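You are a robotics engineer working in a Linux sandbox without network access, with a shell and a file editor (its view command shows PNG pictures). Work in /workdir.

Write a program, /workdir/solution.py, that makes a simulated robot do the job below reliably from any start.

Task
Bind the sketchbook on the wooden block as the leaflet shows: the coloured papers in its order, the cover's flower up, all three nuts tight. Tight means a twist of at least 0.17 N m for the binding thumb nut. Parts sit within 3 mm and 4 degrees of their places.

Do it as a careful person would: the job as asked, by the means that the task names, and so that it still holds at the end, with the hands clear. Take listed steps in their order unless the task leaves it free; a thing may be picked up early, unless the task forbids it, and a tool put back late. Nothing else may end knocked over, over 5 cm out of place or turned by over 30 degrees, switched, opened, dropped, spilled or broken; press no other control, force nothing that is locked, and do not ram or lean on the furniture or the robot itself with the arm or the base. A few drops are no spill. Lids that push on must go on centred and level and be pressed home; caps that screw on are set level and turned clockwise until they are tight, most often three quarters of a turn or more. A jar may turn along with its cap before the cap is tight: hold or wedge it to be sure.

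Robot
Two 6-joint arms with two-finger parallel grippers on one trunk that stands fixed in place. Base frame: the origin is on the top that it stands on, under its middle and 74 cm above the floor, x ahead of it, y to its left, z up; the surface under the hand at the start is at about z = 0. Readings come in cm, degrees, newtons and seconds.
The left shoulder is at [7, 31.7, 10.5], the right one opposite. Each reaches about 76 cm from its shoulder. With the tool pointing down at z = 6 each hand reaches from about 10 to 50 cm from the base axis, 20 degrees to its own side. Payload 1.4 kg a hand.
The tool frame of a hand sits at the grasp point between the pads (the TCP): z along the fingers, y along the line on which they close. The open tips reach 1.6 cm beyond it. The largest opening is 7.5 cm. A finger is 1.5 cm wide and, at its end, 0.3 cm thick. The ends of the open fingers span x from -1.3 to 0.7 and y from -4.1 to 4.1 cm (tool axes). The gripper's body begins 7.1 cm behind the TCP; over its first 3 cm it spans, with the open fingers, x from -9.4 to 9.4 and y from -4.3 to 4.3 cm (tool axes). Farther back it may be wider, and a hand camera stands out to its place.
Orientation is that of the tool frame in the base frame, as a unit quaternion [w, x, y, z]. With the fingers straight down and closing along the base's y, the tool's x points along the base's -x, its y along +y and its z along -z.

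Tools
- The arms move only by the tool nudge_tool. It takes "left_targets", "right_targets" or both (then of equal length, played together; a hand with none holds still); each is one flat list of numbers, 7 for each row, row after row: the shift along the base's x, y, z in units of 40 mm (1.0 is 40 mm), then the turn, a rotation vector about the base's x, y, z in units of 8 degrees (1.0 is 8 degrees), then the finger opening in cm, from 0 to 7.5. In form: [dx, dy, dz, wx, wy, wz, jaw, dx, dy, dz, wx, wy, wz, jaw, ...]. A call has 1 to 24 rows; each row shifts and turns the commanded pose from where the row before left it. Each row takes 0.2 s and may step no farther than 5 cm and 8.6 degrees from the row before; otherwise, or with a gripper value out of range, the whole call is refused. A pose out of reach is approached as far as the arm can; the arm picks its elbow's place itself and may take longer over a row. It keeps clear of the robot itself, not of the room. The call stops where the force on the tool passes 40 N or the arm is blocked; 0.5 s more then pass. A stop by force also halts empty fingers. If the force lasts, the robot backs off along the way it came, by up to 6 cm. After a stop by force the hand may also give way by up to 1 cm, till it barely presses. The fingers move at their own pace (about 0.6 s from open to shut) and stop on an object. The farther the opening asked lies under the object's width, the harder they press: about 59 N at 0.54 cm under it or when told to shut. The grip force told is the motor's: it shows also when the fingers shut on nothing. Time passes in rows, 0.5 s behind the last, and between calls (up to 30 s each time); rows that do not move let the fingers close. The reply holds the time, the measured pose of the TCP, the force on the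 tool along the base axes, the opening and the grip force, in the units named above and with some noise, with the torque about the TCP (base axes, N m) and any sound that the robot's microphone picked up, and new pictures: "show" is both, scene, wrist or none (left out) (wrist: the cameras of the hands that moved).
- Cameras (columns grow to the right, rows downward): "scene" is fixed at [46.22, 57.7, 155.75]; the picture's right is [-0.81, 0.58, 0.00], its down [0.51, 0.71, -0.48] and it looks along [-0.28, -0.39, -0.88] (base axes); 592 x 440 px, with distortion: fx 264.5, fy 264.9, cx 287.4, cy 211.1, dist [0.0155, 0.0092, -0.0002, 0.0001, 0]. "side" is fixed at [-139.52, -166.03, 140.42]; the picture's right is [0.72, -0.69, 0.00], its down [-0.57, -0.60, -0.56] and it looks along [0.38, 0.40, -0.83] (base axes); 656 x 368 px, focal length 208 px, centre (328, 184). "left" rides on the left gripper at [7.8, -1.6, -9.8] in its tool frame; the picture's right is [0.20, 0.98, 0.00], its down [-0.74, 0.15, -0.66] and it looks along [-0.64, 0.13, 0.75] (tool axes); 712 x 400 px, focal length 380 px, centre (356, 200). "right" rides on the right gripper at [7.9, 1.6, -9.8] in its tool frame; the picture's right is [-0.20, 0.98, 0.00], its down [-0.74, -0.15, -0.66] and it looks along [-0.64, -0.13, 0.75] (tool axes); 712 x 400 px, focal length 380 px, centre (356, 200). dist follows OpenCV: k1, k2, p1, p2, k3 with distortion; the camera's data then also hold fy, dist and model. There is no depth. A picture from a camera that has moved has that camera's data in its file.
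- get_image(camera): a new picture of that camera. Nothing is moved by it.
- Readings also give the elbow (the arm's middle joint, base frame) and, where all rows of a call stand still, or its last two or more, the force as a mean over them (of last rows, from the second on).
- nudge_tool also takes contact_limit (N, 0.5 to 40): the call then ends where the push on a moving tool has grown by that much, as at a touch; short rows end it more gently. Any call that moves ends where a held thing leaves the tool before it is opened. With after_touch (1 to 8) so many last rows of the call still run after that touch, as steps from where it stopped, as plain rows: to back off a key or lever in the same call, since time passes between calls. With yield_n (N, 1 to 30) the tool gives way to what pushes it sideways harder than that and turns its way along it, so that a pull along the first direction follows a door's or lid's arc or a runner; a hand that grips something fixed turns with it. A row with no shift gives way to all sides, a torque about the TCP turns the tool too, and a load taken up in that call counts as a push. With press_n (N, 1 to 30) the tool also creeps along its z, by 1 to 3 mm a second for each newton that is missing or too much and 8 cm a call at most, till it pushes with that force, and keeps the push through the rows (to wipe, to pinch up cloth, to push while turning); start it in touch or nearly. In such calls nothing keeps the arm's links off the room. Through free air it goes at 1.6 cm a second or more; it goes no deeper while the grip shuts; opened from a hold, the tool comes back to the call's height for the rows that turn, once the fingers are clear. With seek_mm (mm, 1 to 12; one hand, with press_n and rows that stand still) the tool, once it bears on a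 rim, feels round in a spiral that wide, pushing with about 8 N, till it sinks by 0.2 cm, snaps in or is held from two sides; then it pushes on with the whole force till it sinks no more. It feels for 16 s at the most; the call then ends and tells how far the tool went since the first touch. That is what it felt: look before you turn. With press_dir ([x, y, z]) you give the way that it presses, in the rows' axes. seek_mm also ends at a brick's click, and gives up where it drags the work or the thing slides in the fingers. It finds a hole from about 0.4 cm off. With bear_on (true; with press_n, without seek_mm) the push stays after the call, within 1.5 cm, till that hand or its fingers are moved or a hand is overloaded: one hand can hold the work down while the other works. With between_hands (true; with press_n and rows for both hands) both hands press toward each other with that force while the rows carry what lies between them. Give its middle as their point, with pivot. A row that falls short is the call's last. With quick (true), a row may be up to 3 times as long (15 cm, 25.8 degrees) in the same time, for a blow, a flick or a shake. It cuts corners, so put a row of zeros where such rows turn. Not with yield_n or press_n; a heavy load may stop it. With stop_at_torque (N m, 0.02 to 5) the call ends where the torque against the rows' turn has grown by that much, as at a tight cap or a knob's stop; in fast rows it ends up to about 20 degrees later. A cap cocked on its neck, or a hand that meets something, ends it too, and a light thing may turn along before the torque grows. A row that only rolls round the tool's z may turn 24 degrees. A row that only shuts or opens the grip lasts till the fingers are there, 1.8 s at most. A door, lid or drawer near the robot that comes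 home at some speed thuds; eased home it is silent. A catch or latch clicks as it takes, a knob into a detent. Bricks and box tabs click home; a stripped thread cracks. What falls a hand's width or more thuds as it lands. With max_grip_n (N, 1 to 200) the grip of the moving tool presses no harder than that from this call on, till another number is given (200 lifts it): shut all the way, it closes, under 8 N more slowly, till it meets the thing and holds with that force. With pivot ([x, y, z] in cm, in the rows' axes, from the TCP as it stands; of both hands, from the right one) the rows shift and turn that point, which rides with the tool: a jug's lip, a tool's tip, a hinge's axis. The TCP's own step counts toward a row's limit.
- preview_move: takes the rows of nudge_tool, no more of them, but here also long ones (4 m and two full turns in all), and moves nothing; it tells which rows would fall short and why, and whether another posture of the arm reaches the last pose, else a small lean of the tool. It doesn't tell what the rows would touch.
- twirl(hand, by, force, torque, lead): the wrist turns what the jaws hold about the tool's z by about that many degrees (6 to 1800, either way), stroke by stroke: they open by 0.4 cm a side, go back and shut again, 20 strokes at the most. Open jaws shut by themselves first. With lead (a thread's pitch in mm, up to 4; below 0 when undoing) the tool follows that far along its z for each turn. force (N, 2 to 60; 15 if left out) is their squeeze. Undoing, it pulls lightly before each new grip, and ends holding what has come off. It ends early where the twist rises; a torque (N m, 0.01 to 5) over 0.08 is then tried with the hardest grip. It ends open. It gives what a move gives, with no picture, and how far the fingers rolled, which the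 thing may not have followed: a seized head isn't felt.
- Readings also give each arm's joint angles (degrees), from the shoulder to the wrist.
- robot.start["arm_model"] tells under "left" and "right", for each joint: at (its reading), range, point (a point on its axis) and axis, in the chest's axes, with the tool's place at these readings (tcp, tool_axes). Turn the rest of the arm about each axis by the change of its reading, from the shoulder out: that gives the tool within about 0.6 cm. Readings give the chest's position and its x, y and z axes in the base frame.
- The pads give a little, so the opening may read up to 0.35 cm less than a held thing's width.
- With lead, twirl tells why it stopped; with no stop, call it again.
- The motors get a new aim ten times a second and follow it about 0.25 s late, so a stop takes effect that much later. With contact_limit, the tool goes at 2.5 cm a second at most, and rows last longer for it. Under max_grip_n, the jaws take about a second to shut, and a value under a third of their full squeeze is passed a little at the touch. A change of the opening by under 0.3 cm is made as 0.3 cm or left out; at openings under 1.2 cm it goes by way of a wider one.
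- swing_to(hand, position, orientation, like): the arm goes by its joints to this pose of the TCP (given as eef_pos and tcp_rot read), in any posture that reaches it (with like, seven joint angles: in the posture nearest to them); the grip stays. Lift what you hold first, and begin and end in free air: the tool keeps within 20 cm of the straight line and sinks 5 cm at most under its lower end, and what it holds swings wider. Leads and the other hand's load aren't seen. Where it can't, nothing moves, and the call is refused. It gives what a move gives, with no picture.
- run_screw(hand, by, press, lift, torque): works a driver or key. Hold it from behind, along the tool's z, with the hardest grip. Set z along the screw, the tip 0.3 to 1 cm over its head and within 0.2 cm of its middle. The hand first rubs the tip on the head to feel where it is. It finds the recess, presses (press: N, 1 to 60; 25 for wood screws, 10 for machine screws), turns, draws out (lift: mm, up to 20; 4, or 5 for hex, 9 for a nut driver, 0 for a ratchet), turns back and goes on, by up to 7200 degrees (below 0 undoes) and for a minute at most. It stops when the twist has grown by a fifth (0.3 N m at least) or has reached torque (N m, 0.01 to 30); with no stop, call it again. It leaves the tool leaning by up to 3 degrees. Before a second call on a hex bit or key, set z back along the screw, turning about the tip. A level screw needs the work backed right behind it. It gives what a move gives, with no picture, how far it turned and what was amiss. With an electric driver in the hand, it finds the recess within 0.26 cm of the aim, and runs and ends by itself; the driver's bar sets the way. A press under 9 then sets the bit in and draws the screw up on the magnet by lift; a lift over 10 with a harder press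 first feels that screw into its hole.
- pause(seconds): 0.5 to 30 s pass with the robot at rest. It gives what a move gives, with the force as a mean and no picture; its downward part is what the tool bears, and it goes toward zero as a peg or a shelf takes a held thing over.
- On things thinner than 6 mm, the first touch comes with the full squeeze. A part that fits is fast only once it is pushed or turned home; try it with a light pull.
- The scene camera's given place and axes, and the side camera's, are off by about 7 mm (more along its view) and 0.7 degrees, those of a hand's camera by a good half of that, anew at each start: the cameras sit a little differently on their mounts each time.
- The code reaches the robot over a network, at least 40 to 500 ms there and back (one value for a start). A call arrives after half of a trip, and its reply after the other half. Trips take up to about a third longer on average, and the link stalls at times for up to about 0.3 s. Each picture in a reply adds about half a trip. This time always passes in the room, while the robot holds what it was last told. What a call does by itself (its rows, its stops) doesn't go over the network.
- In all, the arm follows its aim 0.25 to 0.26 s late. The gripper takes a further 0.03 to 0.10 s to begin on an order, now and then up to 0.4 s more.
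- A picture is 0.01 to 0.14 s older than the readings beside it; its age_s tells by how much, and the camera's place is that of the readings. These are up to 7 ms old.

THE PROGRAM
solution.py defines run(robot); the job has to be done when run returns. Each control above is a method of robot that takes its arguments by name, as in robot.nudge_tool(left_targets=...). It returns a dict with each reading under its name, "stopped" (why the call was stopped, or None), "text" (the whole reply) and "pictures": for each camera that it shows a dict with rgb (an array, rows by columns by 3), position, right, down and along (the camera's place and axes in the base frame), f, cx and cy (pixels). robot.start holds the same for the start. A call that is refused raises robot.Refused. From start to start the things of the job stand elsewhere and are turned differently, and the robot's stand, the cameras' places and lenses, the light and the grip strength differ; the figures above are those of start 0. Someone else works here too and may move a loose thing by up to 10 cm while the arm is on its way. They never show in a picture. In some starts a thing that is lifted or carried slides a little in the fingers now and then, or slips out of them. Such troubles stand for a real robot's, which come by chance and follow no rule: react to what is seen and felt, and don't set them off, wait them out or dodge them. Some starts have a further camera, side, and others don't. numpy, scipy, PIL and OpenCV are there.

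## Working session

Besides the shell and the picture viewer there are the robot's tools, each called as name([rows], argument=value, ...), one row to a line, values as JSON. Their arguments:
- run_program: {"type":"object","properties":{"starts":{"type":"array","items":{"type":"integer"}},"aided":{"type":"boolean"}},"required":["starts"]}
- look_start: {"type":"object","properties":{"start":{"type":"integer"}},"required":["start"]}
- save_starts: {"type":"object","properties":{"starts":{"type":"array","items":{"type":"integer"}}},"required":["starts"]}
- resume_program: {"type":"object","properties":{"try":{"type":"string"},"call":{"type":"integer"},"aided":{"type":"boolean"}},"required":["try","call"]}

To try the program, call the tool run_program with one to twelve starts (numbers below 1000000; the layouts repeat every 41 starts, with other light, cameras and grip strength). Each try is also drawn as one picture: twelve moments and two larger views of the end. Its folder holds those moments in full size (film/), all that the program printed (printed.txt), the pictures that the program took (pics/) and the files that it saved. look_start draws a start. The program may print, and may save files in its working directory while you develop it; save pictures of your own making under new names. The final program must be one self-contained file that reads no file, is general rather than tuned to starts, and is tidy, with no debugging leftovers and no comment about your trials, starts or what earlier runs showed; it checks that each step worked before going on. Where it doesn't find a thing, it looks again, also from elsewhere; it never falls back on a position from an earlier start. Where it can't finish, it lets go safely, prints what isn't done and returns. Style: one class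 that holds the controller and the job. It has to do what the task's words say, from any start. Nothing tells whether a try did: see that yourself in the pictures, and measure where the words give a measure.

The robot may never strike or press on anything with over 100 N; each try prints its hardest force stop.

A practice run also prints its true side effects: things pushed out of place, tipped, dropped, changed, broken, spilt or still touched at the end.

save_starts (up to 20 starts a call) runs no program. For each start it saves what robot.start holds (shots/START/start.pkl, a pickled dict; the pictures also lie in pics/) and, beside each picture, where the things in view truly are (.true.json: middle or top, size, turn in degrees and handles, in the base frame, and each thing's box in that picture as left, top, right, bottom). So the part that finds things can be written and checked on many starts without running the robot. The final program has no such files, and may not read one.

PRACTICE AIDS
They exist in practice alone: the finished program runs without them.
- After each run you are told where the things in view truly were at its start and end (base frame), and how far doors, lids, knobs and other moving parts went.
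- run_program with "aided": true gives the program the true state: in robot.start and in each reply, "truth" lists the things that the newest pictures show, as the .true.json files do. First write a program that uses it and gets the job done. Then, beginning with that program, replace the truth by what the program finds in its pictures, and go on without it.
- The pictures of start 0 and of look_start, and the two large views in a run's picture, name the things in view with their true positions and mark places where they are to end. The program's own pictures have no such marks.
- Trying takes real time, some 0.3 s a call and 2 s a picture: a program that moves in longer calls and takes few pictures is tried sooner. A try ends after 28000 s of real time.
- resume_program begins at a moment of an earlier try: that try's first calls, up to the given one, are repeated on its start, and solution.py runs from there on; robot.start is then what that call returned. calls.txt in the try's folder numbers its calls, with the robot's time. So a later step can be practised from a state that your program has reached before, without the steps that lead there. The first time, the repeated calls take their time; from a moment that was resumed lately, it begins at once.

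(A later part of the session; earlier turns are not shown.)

```bash
cd /workdir && sed -n 1,470p src/e_job.py
```

```text
    # What the hands hold.

    def hold_at(self, hand, goal):
        """The TCP's pose that puts what the hand holds at the goal."""
        return goal @ inverse(self.held[hand][1])

    def note_held(self, hand, pose):
        self.held[hand] = (self.held[hand][0], inverse(self.tool(hand)) @ pose)

    def take(self, hand, name):
        self.held[hand] = (name, inverse(self.tool(hand)) @ self.pose_of(name))
        self.held_width[hand] = self.state[hand + "_width"]
        self.poses.pop(name, None)

    def let_go(self, hand, opening, lands=None):
        name = self.held[hand][0]
        self.poses[name] = self.pose_of(name) if lands is None else lands
        del self.held[hand]
        self.jaws(hand, opening)

    def lose(self, hand):
        name = self.held[hand][0]
        self.last_seen[name] = self.pose_of(name)
        del self.held[hand]
        return self.Failed("the %s slipped out of the %s hand" % (name, hand))

    def forget(self, name):
        if name in self.poses:
            self.last_seen[name] = self.poses.pop(name)

    # Getting to know the table.

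    def survey_left(self):
        """Finds the board and the loose parts, and calibrates the left arm on the board."""
        with suppress(self.Short):
            self.lift(LEFT, 4, pace=1.5)
        views = []
        for posture in SURVEY[LEFT]:
            self.swing(LEFT, posture)
            views.append(self.look(LEFT))
        if len(self.sightings[LEFT]) < 4:
            raise self.Failed("the left camera did not find the board")
        self.sort_sheets([view for view in views if view.located])
        self.detect(["bar"], views)
        self.detect(NUTS, views)
        self.park(LEFT)
        self.prior[RIGHT][:2] = carry(motion(self.model[LEFT][:6]), np.subtract(FOOT[RIGHT], FOOT[LEFT]))[:2]
        self.prior[RIGHT][5] = self.model[LEFT][5]
        self.doubt[RIGHT][:2] = 2.5
        self.model[RIGHT] = self.prior[RIGHT].copy()
        self.covariance[RIGHT] = np.diag(self.doubt[RIGHT] ** 2)

    def survey_right(self):
        """Calibrates the right arm on the board."""
        with suppress(self.Short):
            self.step(RIGHT, np.array([-2.0, 0, 3.0, 0, 0, 0]))
        for posture in SURVEY[RIGHT]:
            self.swing(RIGHT, posture)
            self.look(RIGHT)
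        self.park(RIGHT)
        if len(self.sightings[RIGHT]) < 3:
            raise self.Failed("the right camera did not find the board")

    def sort_sheets(self, views):
        """Tells by their colours which cover or paper stands in which slot."""
        scene, tints = self.scene(), []
        for name, slot in self.slots.items():
            points = carry(slot, np.vstack([sheet_points(1) + [0, 0, side * thickness(name) / 2] for side in (-1, 1)]))
            colours = np.vstack([lookup(view.image, project(view, points))[
                in_sight(view, points) & ~hidden(scene, view.camera[:3, 3], points)] for view in views])
            if len(colours) < 30:
                raise self.Failed("the racks were not seen well enough")
            tints.append(tint(colours))
        thick = [[thickness(name)] for name in ORDER]
        misfit = cdist(list(TINTS.values()), tints - np.mean(tints, 0)) + 99 * cdist(thick, thick)
        self.slots = {name: self.slots[ORDER[k]] for name, k in zip(ORDER, linear_sum_assignment(misfit)[1])}
        self.poses.update(self.slots)

    def candidates(self, name, shape, views, ways, spots):
        """The resting poses that best match the edges in the views, well apart from each other."""
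        scene, found = self.scene([name]), []
        spots = spots[distances(scene[1:], spots + [0, 0, 1]) > 0.5]
        spots = spots[distances(KEEP_OUT[1:], spots + [0, 0, 1]) > 1.8]
        visible = [in_sight(view, spots + [0, 0, 1]) for view in views]
        for view, seen in zip(views, visible):
            seen[seen] = ~hidden(scene[1:], view.camera[:3, 3], spots[seen] + [0, 0, 1])
        for way in ways:
            points, directions = outline(shape, carry(inverse(way), [0.0, 0, 40]), 1.5)
            poses = np.tile(way, (len(spots), 1, 1))
            poses[:, :3, 3] += spots
            total = np.zeros(len(spots))
            for view, seen in zip(views, visible):
                score = edge_score(view, poses[seen], points, directions, 4 if name in NUTS else 8)
                total[seen] += np.maximum(score / len(points) - 0.15, 0)
            found += [(total[k], poses[k]) for k in np.argsort(-total)[:300] if total[k] > 0]
        return apart([pose for _, pose in sorted(found, key=lambda option: -option[0])], 8)

    def detect(self, names, views):
        """Searches the views for parts of one kind and notes where they are."""
        name, views, fits = names[0], [view for view in views if view.located], []
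        if name in NUTS:
            shape, share, points = NUT_FROM_AFAR, 0.78, 20
            fit_near = partial(self.sight_nut, along=(0.2, 0.2, 0.1), tilt=8)
        else:
            shape, share, points = self.shapes[name], 0.75, 60
            fit_near = partial(self.sight, doubt=spread(0.5, (5, 5, 3)), tries=1000, step=0.5)
        fresh = [unexplained(view, self.scene()) for view in views]
        for ways, spots in resting_ways(name):
            for pose in self.candidates(name, shape, fresh, ways, spots):
                near = [view for view in views if in_sight(view, pose[None, :3, 3])[0]]
                fit = near and fit_near(near, name, shape=shape, expected=pose)
                if (fit and fit.share > share and fit.matched > points * min(len(views), 3)
                        and (name not in NUTS or max(abs(slant(view, fit.pose) - 90) for view in near) > 12)):
                    fits.append(fit)
            if fits and name not in NUTS:
                break
        for fit in sorted(fits, key=lambda fit: -fit.share):
            missing = [name for name in names if name not in self.poses]
            known = [self.poses[name][:3, 3] for name in NUTS if name in self.poses]
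            if missing and (name not in NUTS or all(norm(fit.pose[:3, 3] - other) > 1.5 for other in known)):
                level = shift(*fit.pose[:3, 3]) @ turn(x=0 if fit.pose[2, 2] > 0 else 180)
                self.poses[missing[0]] = level if name in NUTS and abs(fit.pose[2, 2]) > 0.978 else fit.pose

    def detect_fallen(self, name, views):
        """Searches the views for a long part that may lean on other things in any way."""
        scene, width = self.scene(), SHEET_WIDTH if name in ORDER else 2 * LOOSE[name].half
        frame = [box((0, 0, 0), (width, SHEET_LENGTH - 0.9 * (name == "bar"), 0))]
        frame += [stroke((0, y, 0), (0, y, POST_TOP)) for y in POSTS if name == "bar"]
        poses = search_anywhere([unexplained(view, scene) for view in views], frame, 3.5 if name in ORDER else 2,
                                fallen_poses(self.last_seen[name][:3, 3], width, self.random))
        fits = [self.sight(views, name, spread(0.8, (6, 70 / (width + 1), 6)), expected=pose, tries=2000, step=0.5)
                for pose in poses]
        if name in ORDER:
            fits.append(self.sight(views, name, spread((0.5, 2, 0.1), (0.3, 1.5, 3)), expected=self.slots[name],
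                                   tries=2000, step=0.5))
        inside = sheet_points(1) * [width / SHEET_WIDTH, 1, 0]
        fits = [fit for fit in fits if fit.share > 0.77 and fit.matched > 100
                and (distances(scene, carry(fit.pose, inside)) < 0).mean() < 0.25]
        if fits:
            pose = max(fits, key=lambda fit: fit.share * fit.matched).pose
            self.poses[name] = pose @ turn(y=180 * (name == "strip" and pose[2, 2] < 0))
            self.tumbled.add(name)

    def outlooks(self, place):
        """Postures from which the left camera sees a place from a few sides."""
        tilts, spins = self.random.uniform(-DEG, DEG, (2, 800, 1)) * [[[0, 0, 0, 32, 0, 0]], [[0, 0, 0, 0, 0, 180]]]
        cameras = (shift(*place) @ motion(self.random.permutation(spins)) @ motion(tilts) @ motion(spins)
                   @ DOWN @ shift(0, 0, -36) @ turn(x=-13))
        joints, chosen = self.solve(LEFT, cameras @ inverse(MOUNT[LEFT])), []
        for k in np.flatnonzero(supple(joints) & (joint_room(joints) > 10)):
            if (len(chosen) < 3 and all(norm(cameras[k, :3, 3] - cameras[other, :3, 3]) > 12 for other in chosen)
                    and self.clearance(LEFT, joints[k:k + 1]) > 4):
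                chosen.append(k)
        return list(joints[chosen])

    def find(self, name):
        """Looks for a part from several sides of where it was last, and then all round."""
        def remoteness(posture):
            local = carry(inverse(self.true_camera(LEFT, self.model[LEFT], np.array(posture, float))), place)
            return norm(local[:2] * [1, 1.8]) / max(local[2], 1)

        def detect():
            if name not in ORDER:
                self.detect([name], views)
            if name not in NUTS and name in self.last_seen and name not in self.poses and len(views) > 3:
                self.detect_fallen(name, views)

        views, guess = [], self.random.uniform((-22, -32), (4, 40))
        place = np.r_[self.last_seen[name][:2, 3] if name in self.last_seen else guess, 3]
        self.jaws(LEFT, WIDEST)
        self.park(RIGHT)
        self.trim[LEFT] = np.eye(4)
        for posture in self.outlooks(place) + sorted(SURVEY[LEFT], key=remoteness):
            if self.clearance(LEFT, np.array([posture], float)) > 1:
                with suppress(self.Failed):
                    self.swing(LEFT, posture)
                views.append(self.look(LEFT))
                if len(views) in (2, 4, 6, 9):
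                    detect()
                if name in self.poses:
                    return
        detect()
        if name not in self.poses:
            raise self.Failed("the %s was not found" % name)

    # Picking things up from above with the left hand.

    def roomiest(self, options, opening, goals=lambda choice: [], without=(), extra=(), shut=None, wanted=0.55):
        """Of (cost, TCP pose, choice) options, the choice that the left hand can come down on with most room."""
        best, chosen, things = -99, None, self.scene(without) + list(extra)
        within_reach = joint_room(self.solve(LEFT, np.reshape([tool for _, tool, _ in options], (-1, 4, 4)))) > 2
        for cost, tool, choice in sorted(compress(options, within_reach), key=lambda option: option[0]):
            if -cost < best:
                break
            tools = [tool, shift(0, 0, 0.5) @ tool, tool @ shift(0, 0, -2.5), tool @ shift(0, 0, -APPROACH),
                     shift(0, 0, 4) @ tool]
            joints = self.solve(LEFT, tools + goals(choice))
            room = joint_room(joints).min()
            if room > 2:
                free = self.clearance(LEFT, joints[:5], opening, without=without, extra=extra)
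                if shut and free.min() > -0.2:
                    free = np.append(free, self.clearance(LEFT, joints[5:6], shut, without=without) - 0.1)
                between = carry(tool, [(0, -1, 0.8), (0, 1, 0.8), (1, 0, 0.8)])
                blind = np.mean([hidden(things, (pose @ MOUNT[LEFT])[:3, 3], between) for pose in tools[2:4]])
                score = (min(room - 8, 0) / 4 + min(room - 40, 0) / 100 + 4 * min(free[1:].min() - wanted, 0)
                         - 4 * blind - cost)
                if free.min() > -0.08 and score > best and not self.meets_itself(joints[[3, 2, 1, 4]], opening):
                    best, chosen = score, choice
        return chosen

    def vary(self, name):
        """A random cost that grows with the misses, so that another grasp is tried."""
        return self.random.uniform(0, self.misses[name])

    def choose_grasp(self, name, grasps, goals=(), without=(), extra=()):
        """The part's pose, turned in its symmetry, and a grasp that can both fetch it and put it at the goals."""
        poses = [self.poses[name] @ turn(z=yaw) for yaw in LOOSE[name].turns]
        options = [(cost + self.vary(name), pose @ grasp, (pose, grasp)) for cost, grasp in grasps for pose in poses]
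        if name in NUTS:
            options = [option for option in options if abs(option[1][2, 1]) < 0.3 and option[1][2, 2] < -0.45]
        return self.roomiest(options, LOOSE[name].opening, lambda choice: [goal @ choice[1] for goal in goals],
                             without=(name, *without), extra=extra, wanted=0.55 + self.misses[name] / 4)

    def still_there(self, name):
        """Looks at a part that is about to be grasped, unless something hides it; tells if it lies as expected."""
        view, expected = self.look(LEFT), self.poses[name]
        if len(seen_edges(view, self.shapes[name], expected, self.scene([name]), 0.2)[0]) < 30:
            return True
        if name in NUTS:
            fit = self.sight_nut([view], name, (0.3, 0.3, 0.1), 0.3, tries=1500, step=0.2)
            # A nut's distance is poorly seen, but it cannot lie deeper than what bears it.
            sunk = NUT_HEIGHT / 2 - 0.05 - distances(GROUND, fit.pose[None, :3, 3])[0]
            ray = view.camera[:3, 3] - fit.pose[:3, 3]
            fit.pose[:3, 3] += max(sunk, 0) * ray / ray[2]
        else:
            fit = self.sight([view], name, spread((0.3, 0.3, 0.1), (1, 1, 2)), tries=1500, step=0.2)
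        if fit.share < 0.6 or fit.matched < 15:
            self.forget(name)
            return False
        self.poses[name] = fit.pose
        return fit.pose[:3, 2] @ expected[:3, 2] > 0

    def grasp(self, name, grasp):
        """Takes a part where it lies; looks twice on the way, as it may have been moved."""
        part = LOOSE[name]
        width = part.width if abs(grasp[2, 1]) < 0.7 else 2 * part.under
        self.misses[name] += 1
        self.jaws(LEFT, part.opening)
        self.travel(LEFT, self.poses[name] @ grasp @ shift(0, 0, -APPROACH))
        for back in (2.2, 0):
            if not self.still_there(name):
                break
            self.line(LEFT, self.poses[name] @ grasp @ shift(0, 0, -back), pace=0.8, within=0.07 + back / 20,
                      contact_limit=12)
        else:
            if max(width - 0.45, 0.15) < self.jaws(LEFT, 0, max_grip_n=part.force) < width + 0.3:
                self.misses[name] = 0
                self.take(LEFT, name)
                self.lift(LEFT, 4)
                return True
            self.jaws(LEFT, part.opening)
            self.forget(name)
        self.back_off(LEFT, 3)
        return False

    def fetch(self, name, goals=()):
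        """Takes a part so that it can be put at the goals; one that lies awkwardly is first moved."""
        for _ in range(8):
            if LEFT in self.held and name not in self.tumbled and self.held[LEFT][1][2, 2] < -0.8:
                return
            if LEFT in self.held:
                self.put_down()
            if name not in self.poses:
                self.find(name)
            choice = self.choose_grasp(name, LOOSE[name].fitting, goals)
            if choice and choice[0][2, 2] > 0.96:
                self.poses[name] = choice[0]
                self.tumbled.discard(name)
                self.grasp(name, choice[1])
            elif not self.set_aside(name):
                self.forget(name)
                raise self.Failed("there is no way to grasp the " + name)
        raise self.Failed("the %s could not be picked up" % name)

    def set_aside(self, name):
        """Moves a part to a free place on the board; tells whether there was a way to."""
        choice = self.choose_grasp(name, LOOSE[name].moving)
        if choice is None:
            return name in NUTS and self.shove(name)
        self.poses[name] = choice[0]
        self.tumbled.add(name)
        if self.grasp(name, choice[1]):
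            self.put_down()
        return True

    def shove(self, name):
        """Pushes a nut that cannot be grasped to where there is more room; tells whether there was a way to."""
        place, options, foot = self.poses[name][:3, 3], [], motion(self.model[LEFT][:6])
        things = self.scene([name]) + placed(foot, ARM_BASE) + KEEP_OUT[1:]
        for yaw, far in product(range(0, 360, 15), (5, 9)):
            ways = np.linspace(0, far, 4)[:, None] * np.r_[-turn(z=yaw)[:3, 0], 0, 0, 0]
            path = place + ways[:, :3]
            free = distances(things, path + [0, 0, 0.9])
            if free.min() > min(free[0], NUT_RADIUS) - 0.1 and path[-1, 1] < 40:
                room = min(distances(things[1:], path[-1:] + [0, 0, 3])[0], norm(path[-1, :2] - foot[:2, 3]) - 9)
                for side, lean in product((0, -12, 12, -24, 24, -32, 32, -38, 38), (0, 15)):
                    fork = turn(z=yaw) @ shift(2.3, 0, -0.2) @ turn(x=side) @ pinch(0, lean)
                    joints = self.solve(LEFT, motion(ways) @ shift(*place) @ fork)
                    if (joint_room(joints).min() > 3
                            and self.clearance(LEFT, joints, FORK_OPENING, without=[name]).min() > 0):
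                        options.append((max(6 - room, 0) + abs(side) / 60 + self.vary(name), shift(*place) @ fork,
                                        (fork, motion(ways[-1]))))
        choice = options and self.roomiest(options, FORK_OPENING, without=[name])
        if not choice:
            return False
        fork, way = choice
        self.misses[name] += 1
        self.jaws(LEFT, FORK_OPENING)
        self.travel(LEFT, shift(*place) @ fork @ shift(0, 0, -APPROACH))
        if self.still_there(name):
            start = shift(*self.poses[name][:3, 3]) @ fork
            self.line(LEFT, start, pace=0.8, contact_limit=10)
            self.line(LEFT, way @ start, pace=0.5, corrections=0, contact_limit=10)
            self.back_off(LEFT, 4)
            self.poses[name] = way @ self.poses[name]
        self.forget(name)
        return True

    def put_down(self):
        """Sets the part in the left hand on a free place, as nearly upright as the hand can lean."""
        def standing(lean):
            height = part.under * abs(np.cos(lean * DEG)) + part.half * abs(np.sin(lean * DEG))
            return shift(0, 0, BOARD_TOP + height) @ turn(y=lean)

        name, in_hand = self.held[LEFT]
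        part, things, options = LOOSE[name], self.scene([name, "board"]) + board_shape()[1:], []
        room = distances(things, np.array([(x, y, 2) for x, y in SPARE_PLACES]))
        for k, lean, yaw in product(np.argsort(-room)[:8], set(part.leans), range(-180, 180, 20)):
            place = shift(*SPARE_PLACES[k], 0) @ turn(z=yaw)
            goal = shift(0, 0, 0.1) @ place @ standing(lean)
            tool = goal @ inverse(in_hand)
            outward = place[:2, 3] - self.model[LEFT][:2]
            cost = (abs(lean) / 10 + 5 * (1 + tool[2, 2]) + max(10 - room[k], 0) / 2
                    + (abs(lean) > 80) * (goal[:2, 2] @ outward / norm(outward) + 1 + abs(norm(outward) - 32) / 4))
            if tool[2, 2] < -0.5:
                options.append((cost, tool, (goal, place @ standing(90 * int(lean / 80)))))
        choice = options and self.roomiest(options, part.opening, without=[name])
        if not choice:
            raise self.Failed("there is no free place for the " + name)
        self.travel(LEFT, self.hold_at(LEFT, shift(0, 0, 3) @ choice[0]), pace=2.5)
        self.note_held(LEFT, self.watch_held(0.2, 3))
        if self.line(LEFT, self.hold_at(LEFT, shift(0, 0, 0.5) @ choice[0]), pace=0.6, contact_limit=8):
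            self.lift(LEFT, -0.55, pace=0.2, contact_limit=8)
        self.let_go(LEFT, part.opening, choice[1])
        self.back_off(LEFT, 4)
        if name in NUTS:
            fit = self.sight_nut([self.look(LEFT)], name, (0.6, 0.6, 0.05), 1, tries=3000)
        else:
            fit = self.sight([self.look(LEFT)], name, spread(0.5, (2, 5, 4)), tries=3000)
        self.poses[name] = fit.pose
        if fit.share < 0.6:
            self.forget(name)

    def align(self, hand, goal, watch, within, lever=PITCH, rounds=6):
        """Brings what the hand holds to the goal; watch gives the pose at which it is seen."""
        for attempt in range(rounds + 1):
            pose = watch()
            self.note_held(hand, pose)
            rest = gap(pose, goal)
            off = np.abs(rest[:2]).max() + lever * abs(rest[5])
            if off < within and abs(rest[2]) < 0.15 or attempt == rounds or norm(rest[:2]) > 3:
                break
            way = self.way_to(hand, self.hold_at(hand, goal))
            self.step(hand, way * (1 if norm(rest[:3]) > 0.3 else 0.7), pace=0.6)
        if off > 0.6:
            raise self.Failed("the %s could not be lined up" % self.held[hand][0])

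    def slip_in(self, hand, goal, watch, points, below):
        """Lowers a part until these points of it are below a height.

        A sheet that stays on the posts' tips is rubbed round on them; a stiff part is raised and aimed anew."""
        self.line(hand, self.hold_at(hand, goal), pace=0.2, corrections=0)
        for radius in (0.2, 0.35, 0.2, 0):
            pose = watch()
            self.note_held(hand, pose)
            if carry(pose, points)[:, 2].max() < below:
                return
            aside = gap(pose, goal) * [1, 1, 0, 0, 0, 1]
            if radius and self.held[hand][0] in ORDER:
                angles = np.linspace(0, 2 * np.pi, 11)
                circle = np.vstack([(0, 0), radius * np.c_[np.cos(angles), np.sin(angles)], (0, 0)])
                self.step(hand, aside)
                self.play(hand, [np.r_[change, 0, 0, 0, 0] for change in np.diff(circle, axis=0)])
            elif radius:
                self.step(hand, aside + [0, 0, 0.9, 0, 0, 0], pace=0.4)
                self.lift(hand, -0.9, pace=0.2)
        raise self.Failed("the %s did not slip into its place" % self.held[hand][0])

    def sight_widely(self, view, name, doubt, wide, least, shape=None, step=0.2):
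        """A part's pose; it is sought more widely where it is not plainly seen at the expected place."""
        fit = self.sight([view], name, doubt, shape, tries=2000, step=step)
        if fit.share < 0.7:
            pinched = [inverse(in_hand)[:3, 3] for held, in_hand in self.held.values() if held == name]
            wider = self.sight([view], name, wide, shape, tries=10000, step=step, pivot=sum(pinched, np.zeros(3)))
            fit = wider if wider.share > fit.share + 0.12 else fit
        if fit.share < least:
            raise self.Failed("the %s is not seen where it should be" % name)
        return fit.pose

    def watch_held(self, along, about_):
        """Where the left camera sees the part in the left hand; it may have slid in the fingers."""
        name = self.held[LEFT][0]
        turns = np.array([1, 1, 0.01 if name in NUTS else 1])
        return self.sight_widely(self.look(LEFT), name, spread(along, about_ * turns), spread(0.4, 8 * turns), 0.45)

    def watch_posts(self):
        """Looks down on the block and notes where the posts' tips are."""
        self.travel(LEFT, WATCH @ inverse(MOUNT[LEFT]), pace=2.5 if LEFT in self.held else 3.5)
        if LEFT not in self.held:
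            self.jaws(LEFT, WIDEST)
        view = self.look(LEFT)
        self.poses["bar"] = SEAT
        self.poses["bar"] = self.sight_widely(view, "bar", spread((0.12, 0.12, 0.01), (0.01, 0.01, 0.5)),
                                              spread((0.6, 0.15, 0.01), (0.01, 0.01, 1)), 0.4, TIPS, 0.06)
        return view

    # The post bar.

    def seat_bar(self):
        self.fetch("bar", [SEAT, shift(0, 0, 3) @ SEAT])
        self.travel(LEFT, self.hold_at(LEFT, shift(0, 0, 3) @ SEAT), pace=2.5)
        self.align(LEFT, shift(0, 0, 1.5) @ SEAT, partial(self.watch_held, 0.3, 2), 0.15)
        closely = partial(self.watch_held, 0.1, 0.5)
        self.align(LEFT, shift(0, 0, 0.65) @ SEAT, closely, 0.06)
        self.slip_in(LEFT, shift(0, 0, -0.25) @ SEAT, closely, [(0, -PITCH, 0), (0, PITCH, 0)], SEAT[2, 3] + 0.22)
        self.let_go(LEFT, LOOSE["bar"].opening, SEAT)
        self.back_off(LEFT, 4)
        fit = self.sight([self.look(LEFT)], "bar", spread(0.2, 2), tries=1500)
        self.poses["bar"] = fit.pose
        rest = gap(SEAT, fit.pose)
        if fit.share < 0.55:
            self.forget("bar")
        if fit.share < 0.55 or norm(rest[:2]) > 0.3 or rest[2] > 0.2 or norm(rest[3:]) > 3 * DEG:
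            raise self.Failed("the bar does not sit in its groove")

    def clear_nuts(self):
        """Moves the nuts that the finished stack would put out of reach."""
        for name in NUTS * 3:
            if name in self.poses and not self.choose_grasp(name, LOOSE[name].fitting, without=ORDER, extra=FINISHED):
                self.set_aside(name)
                if name not in self.poses:
                    self.find(name)

    # The covers and papers.

    def draw_sheet(self, name):
        """The left hand takes a sheet: by its inner top corner in the rack, or where it can if it has fallen."""
        if name not in self.poses:
            self.find(name)
        opening = self.pinch_fallen(name) if name in self.tumbled else self.pinch_racked(name)
        if thickness(name) / 3 < self.jaws(LEFT, 0, max_grip_n=200) < 1:
            self.take(LEFT, name)
            way = self.way_up(self.pose_of(name))
            if self.through(LEFT, way, pace=1.2, contact_limit=9 + 3 * self.misses[name]):
                return
            self.line(LEFT, way[0], corrections=0, contact_limit=9)
            self.let_go(LEFT, opening)
        self.jaws(LEFT, opening)
        raise self.give_up(name)
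```

```bash
cd /workdir && cat src/c_world.py
```

```text
# The hands, in their tool frames.

FINGER_EDGES = np.array([[[0.60, 0.25, 1.50], [0.58, 0.64, -0.60]], [[0.60, 0.69, -1.12], [0.60, 1.78, -3.72]],
                         [[-0.65, -0.04, 1.39], [-4.65, 0.19, -3.02]], [[0.46, 0.01, 1.57], [0.51, 0.20, 1.61]]])
FINGER_SECTIONS = np.array([[1.6, -0.65, 0.62, 0.25], [-0.8, -2.6, 0.62, 0.68], [-4.8, -6.4, 0.7, 2.3],
                            [-6.5, -9.0, 1.1, 2.5]])  # z, x from, x to, thickness
FINGERTIP = 1.6
WIDEST = 7.5


def finger_edges(opening):
    return [stroke(*((edge + [0, opening / 2, 0]) * [1, side, 1])) for side in (-1, 1) for edge in FINGER_EDGES]


def hand_hulls(opening):
    """Convex pieces that together cover the hand in its own camera."""
    hulls = [np.array([(x, y, z) for x in (-3, 1.1) for y in (-4.6, 4.6) for z in (-6.3, -8)])]
    for side in (-1, 1):
        for pair in zip(FINGER_SECTIONS, FINGER_SECTIONS[1:]):
            hulls.append(np.array([(x, side * (opening / 2 + y), z)
                                   for z, back, front, thick in pair for x in (back, front) for y in (0, thick)]))
    return hulls


def hand_balls(hand, opening):
    """Balls (centre, radius) that stand for the hand in clearance checks."""
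    balls = [(*MOUNT[hand][:3, 3] * t + [0, 0, -10.6 + 9.79 * t], radius)
             for t, radius in ((0.3, 1), (0.5, 1), (0.7, 1), (1, 2))]
    balls += [(x, y, -8.7, 1.7) for x in (-7.8, -5.4, -3, -0.6) for y in (-2.8, 0, 2.8)]
    balls += [(-4.41, 0, -12, 3.2), (-4.41, 0, -16, 4)]
    balls += [(-8.6, side * (opening / 2 + 1.4), -6.2, 1.4) for side in (-1, 1)]
    for z in (1.45, 0.7, 0, -0.8, -1.7, -2.7, -3.8, -5, -6.2):
        back, front, thick = (np.interp(-z, -FINGER_SECTIONS[:, 0], FINGER_SECTIONS[:, k]) for k in (1, 2, 3))
        for x in np.linspace(back + thick / 2, front - thick / 2, int((front - back) / 1.5) + 2):
            balls += [(x, side * (opening + thick) / 2, z, thick / 2) for side in (-1, 1)]
    return np.array(balls)


def shape_balls(shape):
    balls = []
    for kind, pose, size in shape:
        if kind in ("box", "rod"):
            grid = np.meshgrid(*[np.linspace(-half, half, int(half) + 1) if half >= 1 else [0] for half in size])
            balls += [(*point, max(size.min(), 0.3)) for point in carry(pose, np.stack(grid, -1).reshape(-1, 3))]
    return np.array(balls)


# Balls (link, centre, radius) that stand for an arm, its fixed base, and the camera mast in the base frame.
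FOOT_BALLS = ([(0, (-0.3, 0, z), 5.25) for z in (-8.5, -6, -3.5, -1, 1.5)]
              + [(1, (0, 0, 0), 4.5), (1, (0, 0, 3.3), 3.9)])
UPPER_BALLS = [(1, (0, 0, z), 3.6) for z in np.linspace(6.6, 26.4, 7)]
ARM_BALLS = (FOOT_BALLS + UPPER_BALLS + [(2, (-4, 0, 2), 7)] + [(2, (-6, 0, z), 4) for z in (8, 12, 16, 20)]
             + [(3, (0, 0, z), 3.8) for z in (0, 4)] + [(3, (-7.3, 0, 7.4), 4.2)])
ARM_BASE = [box((0, 0, -7.4), (7.2, 19.4, 6.2))]
MAST = [box((0, 0, 50), (5, 5, 100)), box((0, 0, 3), (13, 13, 6))]


# The binding kit. Holes and posts lie along y. A part's origin is its middle; the bar's is on top of its plate.

BOARD_TOP, BLOCK_TOP = 0.9, 5.9
PITCH = 5.2
POSTS = (0, PITCH, -PITCH)
HOLE_RADIUS = 0.35
GROOVE_X = 2.7
BAR_THICK, POST_TOP = 0.4, 4.7
SHEET_WIDTH, SHEET_LENGTH, SHEET_HOLES = 11.8, 14.8, 4.8
STRIP_WIDTH, STRIP_THICK = 2.2, 0.5
NUTS = ("nut 1", "nut 2", "nut 3")
NUT_RADIUS, NUT_HEIGHT = 1.2, 1.2
RACK_Y = 25.5
STRIP_REST = shift(-15.5, -27, 2.15)
# The covers and papers in the leaflet's order, each with its tint against the mean of all eight.
TINTS = {"back cover": (-0.22, -0.20, -0.07), "white paper": (0.00, 0.07, 0.14), "yellow paper": (0.30, 0.24, -0.41),
         "pink paper": (0.14, -0.13, 0.13), "blue paper": (-0.18, 0.08, 0.40), "green paper": (-0.21, 0.18, -0.15),
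         "brown paper": (0.15, -0.10, -0.31), "front cover": (0.04, -0.14, 0.28)}
ORDER = tuple(TINTS)
# The racks' slots as (x, side of the board); the first and the last are the narrow ones for the covers.
SLOTS = ((-3.2, -1), (-7.2, -1), (0.8, -1), (4.8, -1), (-3.2, 1), (0.8, 1), (4.8, 1), (-7.2, 1))


def thickness(sheet):
    return 0.3 if "cover" in sheet else 0.5


STACK_TOP = BLOCK_TOP + sum(map(thickness, ORDER))


def slot_pose(x, side):
    """A sheet upright in the rack, holes down."""
    return axes((0, 0, -1), (0, -side, 0), (-side, 0, 0), (x, side * RACK_Y, BOARD_TOP + SHEET_WIDTH / 2))


def sheet_shape(thick):
    return [box((0, 0, 0), (SHEET_WIDTH, SHEET_LENGTH, thick))]


def holes(x, thick):
    return [ring((x, y, thick / 2), HOLE_RADIUS) for y in POSTS]


def sheet_points(step):
    x, y = np.meshgrid(np.arange(-5, 5.1, step), np.arange(-6, 6.1, step))
    return np.c_[x.ravel(), y.ravel(), 0 * x.ravel()]


def tint(colours):
    """The mean logarithm of red, green and blue, with most of the brightness taken out."""
    logs = np.log(colours + 10)
    return logs.mean(0) - 0.7 * logs.mean()


def right_way_round(view, name, pose):
    """A seen sheet's pose, turned so that its holes are on the +x side and the cover's flower is on the +z face."""
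    def colours(spots):
        points = carry(pose, spots + [0, 0, (facing - 0.5) * thickness(name)])
        return lookup(view.image, project(view, points))[in_sight(view, points)]

    facing, patch, votes = carry(inverse(pose), view.camera[:3, 3])[2] > 0, sheet_points(0.5) / 6, 0
    inner, outer = patch[norm(patch, axis=1) < 0.45], patch[np.abs(norm(patch, axis=1) - 0.67) < 0.08]
    for side, y in product((1, -1), POSTS):
        hole, rim = (colours(spots + [side * SHEET_HOLES, y, 0]) for spots in (inner, outer))
        if len(hole) + len(rim) == len(inner) + len(outer):
            plain = np.median(rim, 0)
            contrast = np.percentile(norm(hole - plain, axis=1), 75) - np.percentile(norm(rim - plain, axis=1), 85)
            votes += side if contrast > 0.08 * (norm(plain) + 30) else -side
    label = colours(sheet_points(1) / 2)[:, 1]
    margin = colours(np.array([(x, y, 0) for x in range(-4, 5) for y in (-6.5, 6.5)]))[:, 1]
    if name == "front cover" and len(label) > 40 and len(margin) > 3:
        pose = pose @ turn(x=180 * (facing != (np.median(label) > 2 * np.median(margin) + 5)))
    return pose @ turn(z=180 * (votes < 0))


def board_shape():
    shape = [box((-6, 0, BOARD_TOP / 2), (30, 80, BOARD_TOP))]
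    for side in (-1, 1):
        shape += [box((-4.85, side * 6.8, 1.4), (0.6, 2.8, 1)), box((0, side * 9.5, 1.4), (3.2, 0.9, 1)),
                  box((-15.5, -27 + side * 2.75, 1.4), (5, 1, 1))]
        faces = sorted(x + a * (thickness(name) / 2 + 0.1)
                       for name, (x, rack) in zip(ORDER, SLOTS) if rack == side for a in (-1, 1))
        ends = np.reshape([faces[0] - 1.25, *faces, faces[-1] + 1.25], (-1, 2))
        shape += [box(((a + b) / 2, side * RACK_Y + y, 2.4), (b - a, 1.5, 3)) for a, b in ends for y in (-2.7, 2.7)]
    return shape


GROOVE_CORNERS = [np.array([GROOVE_X + a * 0.88, b * 7.08, BLOCK_TOP]) for a, b in ((1, 1), (1, -1), (-1, -1), (-1, 1))]
BLOCK = [box((0, 0, 3.4), (9, 18, 5))] + [stroke(GROOVE_CORNERS[k - 1], GROOVE_CORNERS[k]) for k in range(4)]
TIPS = [ring((0, y, POST_TOP), 0.22) for y in POSTS]
BAR = [box((0, 0, -0.16), (1.58, 13.92, 0.32))] + [rod((0, y, 2.275), 0.3, 4.55) for y in POSTS] + TIPS
STRIP = [box((0, 0, 0), (STRIP_WIDTH, SHEET_LENGTH, STRIP_THICK))] + holes(0, STRIP_THICK)
COLLAR = [hub((0, 0, -0.44), 0.68, 0.28), hub((0, 0, -NUT_HEIGHT / 2), 0.32, 0)]
NUT = [rod((0, 0, 0.14), NUT_RADIUS, 0.72), ring((0, 0, NUT_HEIGHT / 2), 0.32)] + COLLAR
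NUT_FROM_AFAR = [rod((0, 0, 0.16), 1.15, 0.88), ring((0, 0, NUT_HEIGHT / 2), 0.3)] + COLLAR
SEAT = shift(GROOVE_X, 0, BLOCK_TOP - 0.02)
FINISHED = [box((GROOVE_X - SHEET_HOLES, 0, 8), (SHEET_WIDTH + 2, SHEET_LENGTH + 2, 4.5))] + placed(SEAT, BAR)


# Where loose parts may lie.

def floor_spots(step, apart_from_board=0):
    """A grid of places on the block, on the board and on the table round it."""
    x, y = (part.ravel() for part in np.meshgrid(np.arange(-32, 9, step), np.arange(-45, 48, step)))
    outside = np.maximum(np.abs(x + 6) - 15, np.abs(y) - 40)
    z = np.where((np.abs(x) < 4.5) & (np.abs(y) < 9), BLOCK_TOP, BOARD_TOP * (outside <= 0))
    return np.c_[x, y, z][(outside <= 0) | (outside > apart_from_board)]


def fallen_poses(place, width, random, count=300000):
    """Poses in which a long part may lie or lean round the place of its fall; many have only tipped over."""
    poses, tipped = any_turns(count, random), count // 6
    poses[:, :2, 3] = random.normal(place[:2], 7, (count, 2))
    poses[:tipped] = (motion(random.normal(np.r_[place, 0, 0, 0], spread((6, 3, 0), 6), (tipped, 6)))
                      @ motion(random.uniform(0, np.pi, (tipped, 1)) * [0, 0, 0, 0, 1, 0]))
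    poses[:, 2, 3] = np.abs(poses[:, 2, :2]) @ [width / 2, SHEET_LENGTH / 2] + random.uniform(0, 4.5, count)
    poses[::8, 2, 3] += random.uniform(0, 9, len(poses[::8]))
    return poses


def resting_ways(name):
    """Pairs of the poses in which a part can rest and the places at which it can do so."""
    if name == "bar":
        return [([turn(z=yaw) @ shift(0, 0, BAR_THICK) for yaw in range(0, 180, 6)], floor_spots(0.7)),
                ([turn(z=yaw) @ shift(-2, 0, 0.8) @ turn(y=96) for yaw in range(0, 360, 6)], floor_spots(0.7))]
    if name == "strip":
        return [([np.eye(4)], STRIP_REST[None, :3, 3]),
                ([turn(z=yaw) @ shift(0, 0, STRIP_THICK / 2) for yaw in range(0, 180, 6)], floor_spots(0.7))]
    cover = np.array([(x, y, STACK_TOP) for x in np.arange(-8, 2, 0.25) for y in np.arange(-7.5, 7.5, 0.25)])
    spots = np.vstack([floor_spots(0.25, 0.8), cover])
    ways = [([shift(0, 0, NUT_HEIGHT / 2)], spots),
            ([turn(z=yaw) @ shift(0, 0, NUT_RADIUS) @ turn(y=90) for yaw in range(0, 180, 15)], spots[::2])]
    for yaw, out, half in ((90, 40, 15), (180, 15, 40), (270, 40, 15)):
        x, y = (part.ravel() for part in np.meshgrid(out + np.arange(0.5, 1.3, 0.25), np.arange(-half, half, 0.25)))
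        ways.append(([turn(z=yaw) @ shift(0, 0, height) @ turn(y=tilt) for height, tilt in ((0.85, 27), (1.1, 53))],
                     carry(shift(-6, 0, 0) @ turn(z=yaw), np.c_[x, y, 0 * x])))
    return ways


# The table, the cloth beside the board, the walls to the left and behind, and the leaflet's stand.
KEEP_OUT = [box((0, 0, -10), (300, 300, 20)), box((6, -62, 4), (44, 40, 8)), box((0, 56.5, 40), (200, 20, 100)),
            box((36, 0, 40), (20, 200, 100))] + placed(shift(10.5, 0, 0) @ turn(y=19), [box((5, 0, 14), (10, 46, 30))])
GROUND = [KEEP_OUT[0], board_shape()[0]]


# Postures and grasps.

SURVEY = {LEFT: ([20, 0, 82, 85, -40, -90], [45, 0, 82, 85, -40, -90], [70, 0, 82, 85, -40, -90],
                 [100, 20, 70, 85, -50, -85], [90, -20, 110, 80, -35, -65], [80, -5, 80, 85, -20, -65],
                 [-5, 0, 82, 85, -40, -90], [-30, 10, 70, 80, -20, -95], [-30, -20, 102, 80, 0, -30],
                 [-20, -20, 102, 85, 40, 90], [15, 10, 72, 85, 40, 90], [30, -20, 102, 75, 0, 30]),
          RIGHT: ([60, 25, 50, 85, 40, 90], [45, 15, 67, 85, 40, 90], [60, 20, 62, 70, 0, 0],
                  [70, 20, 62, 85, -40, -90], [76, 38, 74, 2, -50, 105])}
PARKED = {LEFT: [60, -15, 92, 75, 0, 0], RIGHT: [5, -25, 120, 15, 0, 90]}
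APPROACH = 5.5
SHEET_OPENING = 2.6
WATCH = shift(1, 0, 38) @ turn(z=232) @ turn(x=172) @ turn(y=-15)


def edge_pinch(x, y, angle, flip=0):
    """A grasp of a sheet with the fingers along its faces."""
    return shift(x, y, 0) @ turn(z=angle) @ axes((0, 1, 0), (0, 0, 1), (1, 0, 0)) @ turn(z=flip)


def edge_pinches():
    """(cost, grasp, how deep its TCP lies in the sheet) all round a sheet."""
    pinches, balls = [], hand_balls(LEFT, SHEET_OPENING)
    for side, (out, across) in zip((0, 90, 180, 270), 2 * [(SHEET_WIDTH, SHEET_LENGTH), (SHEET_LENGTH, SHEET_WIDTH)]):
        for along, slant, depth, flip in product(np.linspace(0.4 - across / 2, across / 2 - 0.4, 9), range(-45, 46, 15),
                                                 (1.3, 0.5, -0.2, -0.65), (0, 180)):
            grasp = turn(z=side) @ edge_pinch(-out / 2, along, slant, flip) @ shift(0, 0, depth)
            if (abs(along + (depth + 1) * np.sin(slant * DEG)) < across / 2 - 0.8
                    and (distances(sheet_shape(0.5), carry(grasp, balls[:, :3])) - balls[:, 3]).min() > 0.6):
                pinches.append((abs(slant) / 90 + (1.3 - depth) / 2, grasp, depth))
    return pinches


def scoop(pose, grasp, depth, pitch, leeway):
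    """For a hand that points down more steeply than a sheet lies: the grasp that puts its lower finger under the
    edge, and the turn that lays the sheet along the fingers."""
    up = np.sign((pose @ grasp)[2, 1]) * np.sign(pitch)
    entry = grasp @ shift(0, 0, -depth) @ turn(x=up * pitch) @ shift(0, up * leeway, depth)
    return entry, np.r_[0, 0, 0, up * pitch * DEG * grasp[:3, 0]]


def raised(pose, grasp, swing, things):
    """How a sheet moves when the grasp's edge is raised: it swings on its far edge or on what bears it before that."""
    far = np.sign(grasp[:3, 2].round(2)) * [SHEET_WIDTH / 2, SHEET_LENGTH / 2, 0]
    for part in np.linspace(0.2, 1, 9):
        rise = about(part * far, swing)
        if distances(things, carry(pose @ rise, sheet_points(0.5) * [1.18, 1.23, 0])).min() > 0.1:
            break
    return rise


def off_sheet(grasp):
    """The open hand's pose after it has left the sheet over the nearest edge."""
    x, y = grasp[:2, 3]
    return (shift(0, 5 * np.sign(y), 0) if abs(y) > SHEET_LENGTH / 2 - 2.5 else shift(5 * np.sign(x), 0, 0)) @ grasp


SHEET_GRASP = {LEFT: edge_pinch(-4.3, 5.8, -35), RIGHT: edge_pinch(-4.5, -6.3, 22)}
EDGE_PINCHES = edge_pinches()
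HANDOVER = shift(5, -22, 27) @ turn(z=12) @ turn(y=10) @ turn(x=-5)
MEETINGS = any_turns(12000, np.random.default_rng(0))
MEETINGS[:, :3, 3] = np.random.default_rng(1).uniform((-10, -42, 24), (8, -18, 42), (len(MEETINGS), 3))


def pinch(height, lean, yaw=0, along=0):
    """A grasp from above with the fingertips at this height in the part, leaning about their closing line."""
    return shift(0, along, height) @ turn(z=yaw) @ DOWN @ turn(y=-lean) @ shift(0, 0, -FINGERTIP)


def slanting_pinch(lean):
    """A grasp of a nut's rim from any side: from above at a lean of 0, from its collar at 180."""
    return shift(0.45 * np.sin(lean * DEG), 0, 0) @ pinch(-0.3 * np.cos(lean * DEG) ** 3, lean)


NUT_GRASP = pinch(-0.3, 14)
NUT_SEAT = STACK_TOP + STRIP_THICK + NUT_HEIGHT / 2
NUT_START, STROKE_START, STROKE_END = 40, 80, -60
NUT_OPENING, FORK_OPENING = 3.4, 0.7
SPARE_PLACES = [(x, y) for x in (-17, -14) for y in range(-9, 25, 3)]

# Per loose part: jaw opening, width and force of the grip, half its width and the depth of its underside, the turns
# that leave it the same, how far it may lean when put down, and (cost, grasp) for fitting it and for only moving it.
LOOSE = {
    "bar": SimpleNamespace(
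        opening=2.6, width=0.6, force=200, half=0.8, under=BAR_THICK, turns=(0, 180),
        leans=(0, -6, 6, -12, 12, -96, 96),
        fitting=[(abs(yaw) / 40 + abs(lean - 5) / 20, pinch(1.8, lean, yaw))
                 for yaw in range(-60, 61, 20) for lean in range(-15, 36, 10)],
        moving=[(abs(lean) / 40 + back + abs(y) / 3, pinch(0.9, lean, 0, y) @ shift(0, 0, -back))
                for lean, back, y in product(range(-60, 61, 5), (0, 0.15, 0.3), POSTS)]
        + [(9 + abs(y) / 3, pinch(2.2, lean, 0, y) @ shift(0, 0, 0.3))
           for lean, y in product([*range(-100, -60, 10), *range(70, 141, 10)], POSTS)]),
    "strip": SimpleNamespace(
        opening=3.4, width=STRIP_WIDTH, force=200, half=STRIP_WIDTH / 2, under=STRIP_THICK / 2, turns=(0, 180),
        leans=range(-60, 61, 15),
        fitting=[(abs(lean - 10) / 20 + 9 * (height + 0.15), pinch(height, lean, -90 * side, -1.3 * side))
                 for side in (-1, 1) for lean in (-10, 0, 10, 20) for height in (-0.15, -0.05)],
        moving=[(abs(lean) / 40 + abs(along) / 7 + abs(roll) / 90, turn(y=roll) @ pinch(height, lean, 90, along))
                for roll, height in ((0, -0.15), (0, -0.03), (-90, 0.2), (90, 0.2)) for lean in range(-50, 51, 10)
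                for along in np.linspace(-6.8, 6.8, 9)]),
    "nut": SimpleNamespace(
        opening=4.0, width=2.4, force=25, half=NUT_RADIUS, under=NUT_HEIGHT / 2, turns=range(-180, 180, 10),
        leans=[side * lean for lean in (0, 10, 20, 30, 45, 58, 90, 96, 102, 165, 180) for side in (-1, 1)],
        fitting=[(abs(lean - 14) / 8, pinch(-0.3, lean)) for lean in (0, 7, 14, 21)],
        moving=[(abs(lean) / 20 + max(abs(lean) - 133, 0) / 5 + 3 * back + abs(side) / 5,
                 turn(x=side) @ slanting_pinch(lean) @ shift(0, 0, -back))
                for lean, back, side in product(range(-175, 176, 7), (0, 0.25, 0.5), range(-20, 21, 10))
                if not side or abs(lean) < 60])}
LOOSE.update({name: LOOSE["nut"] for name in NUTS})
```

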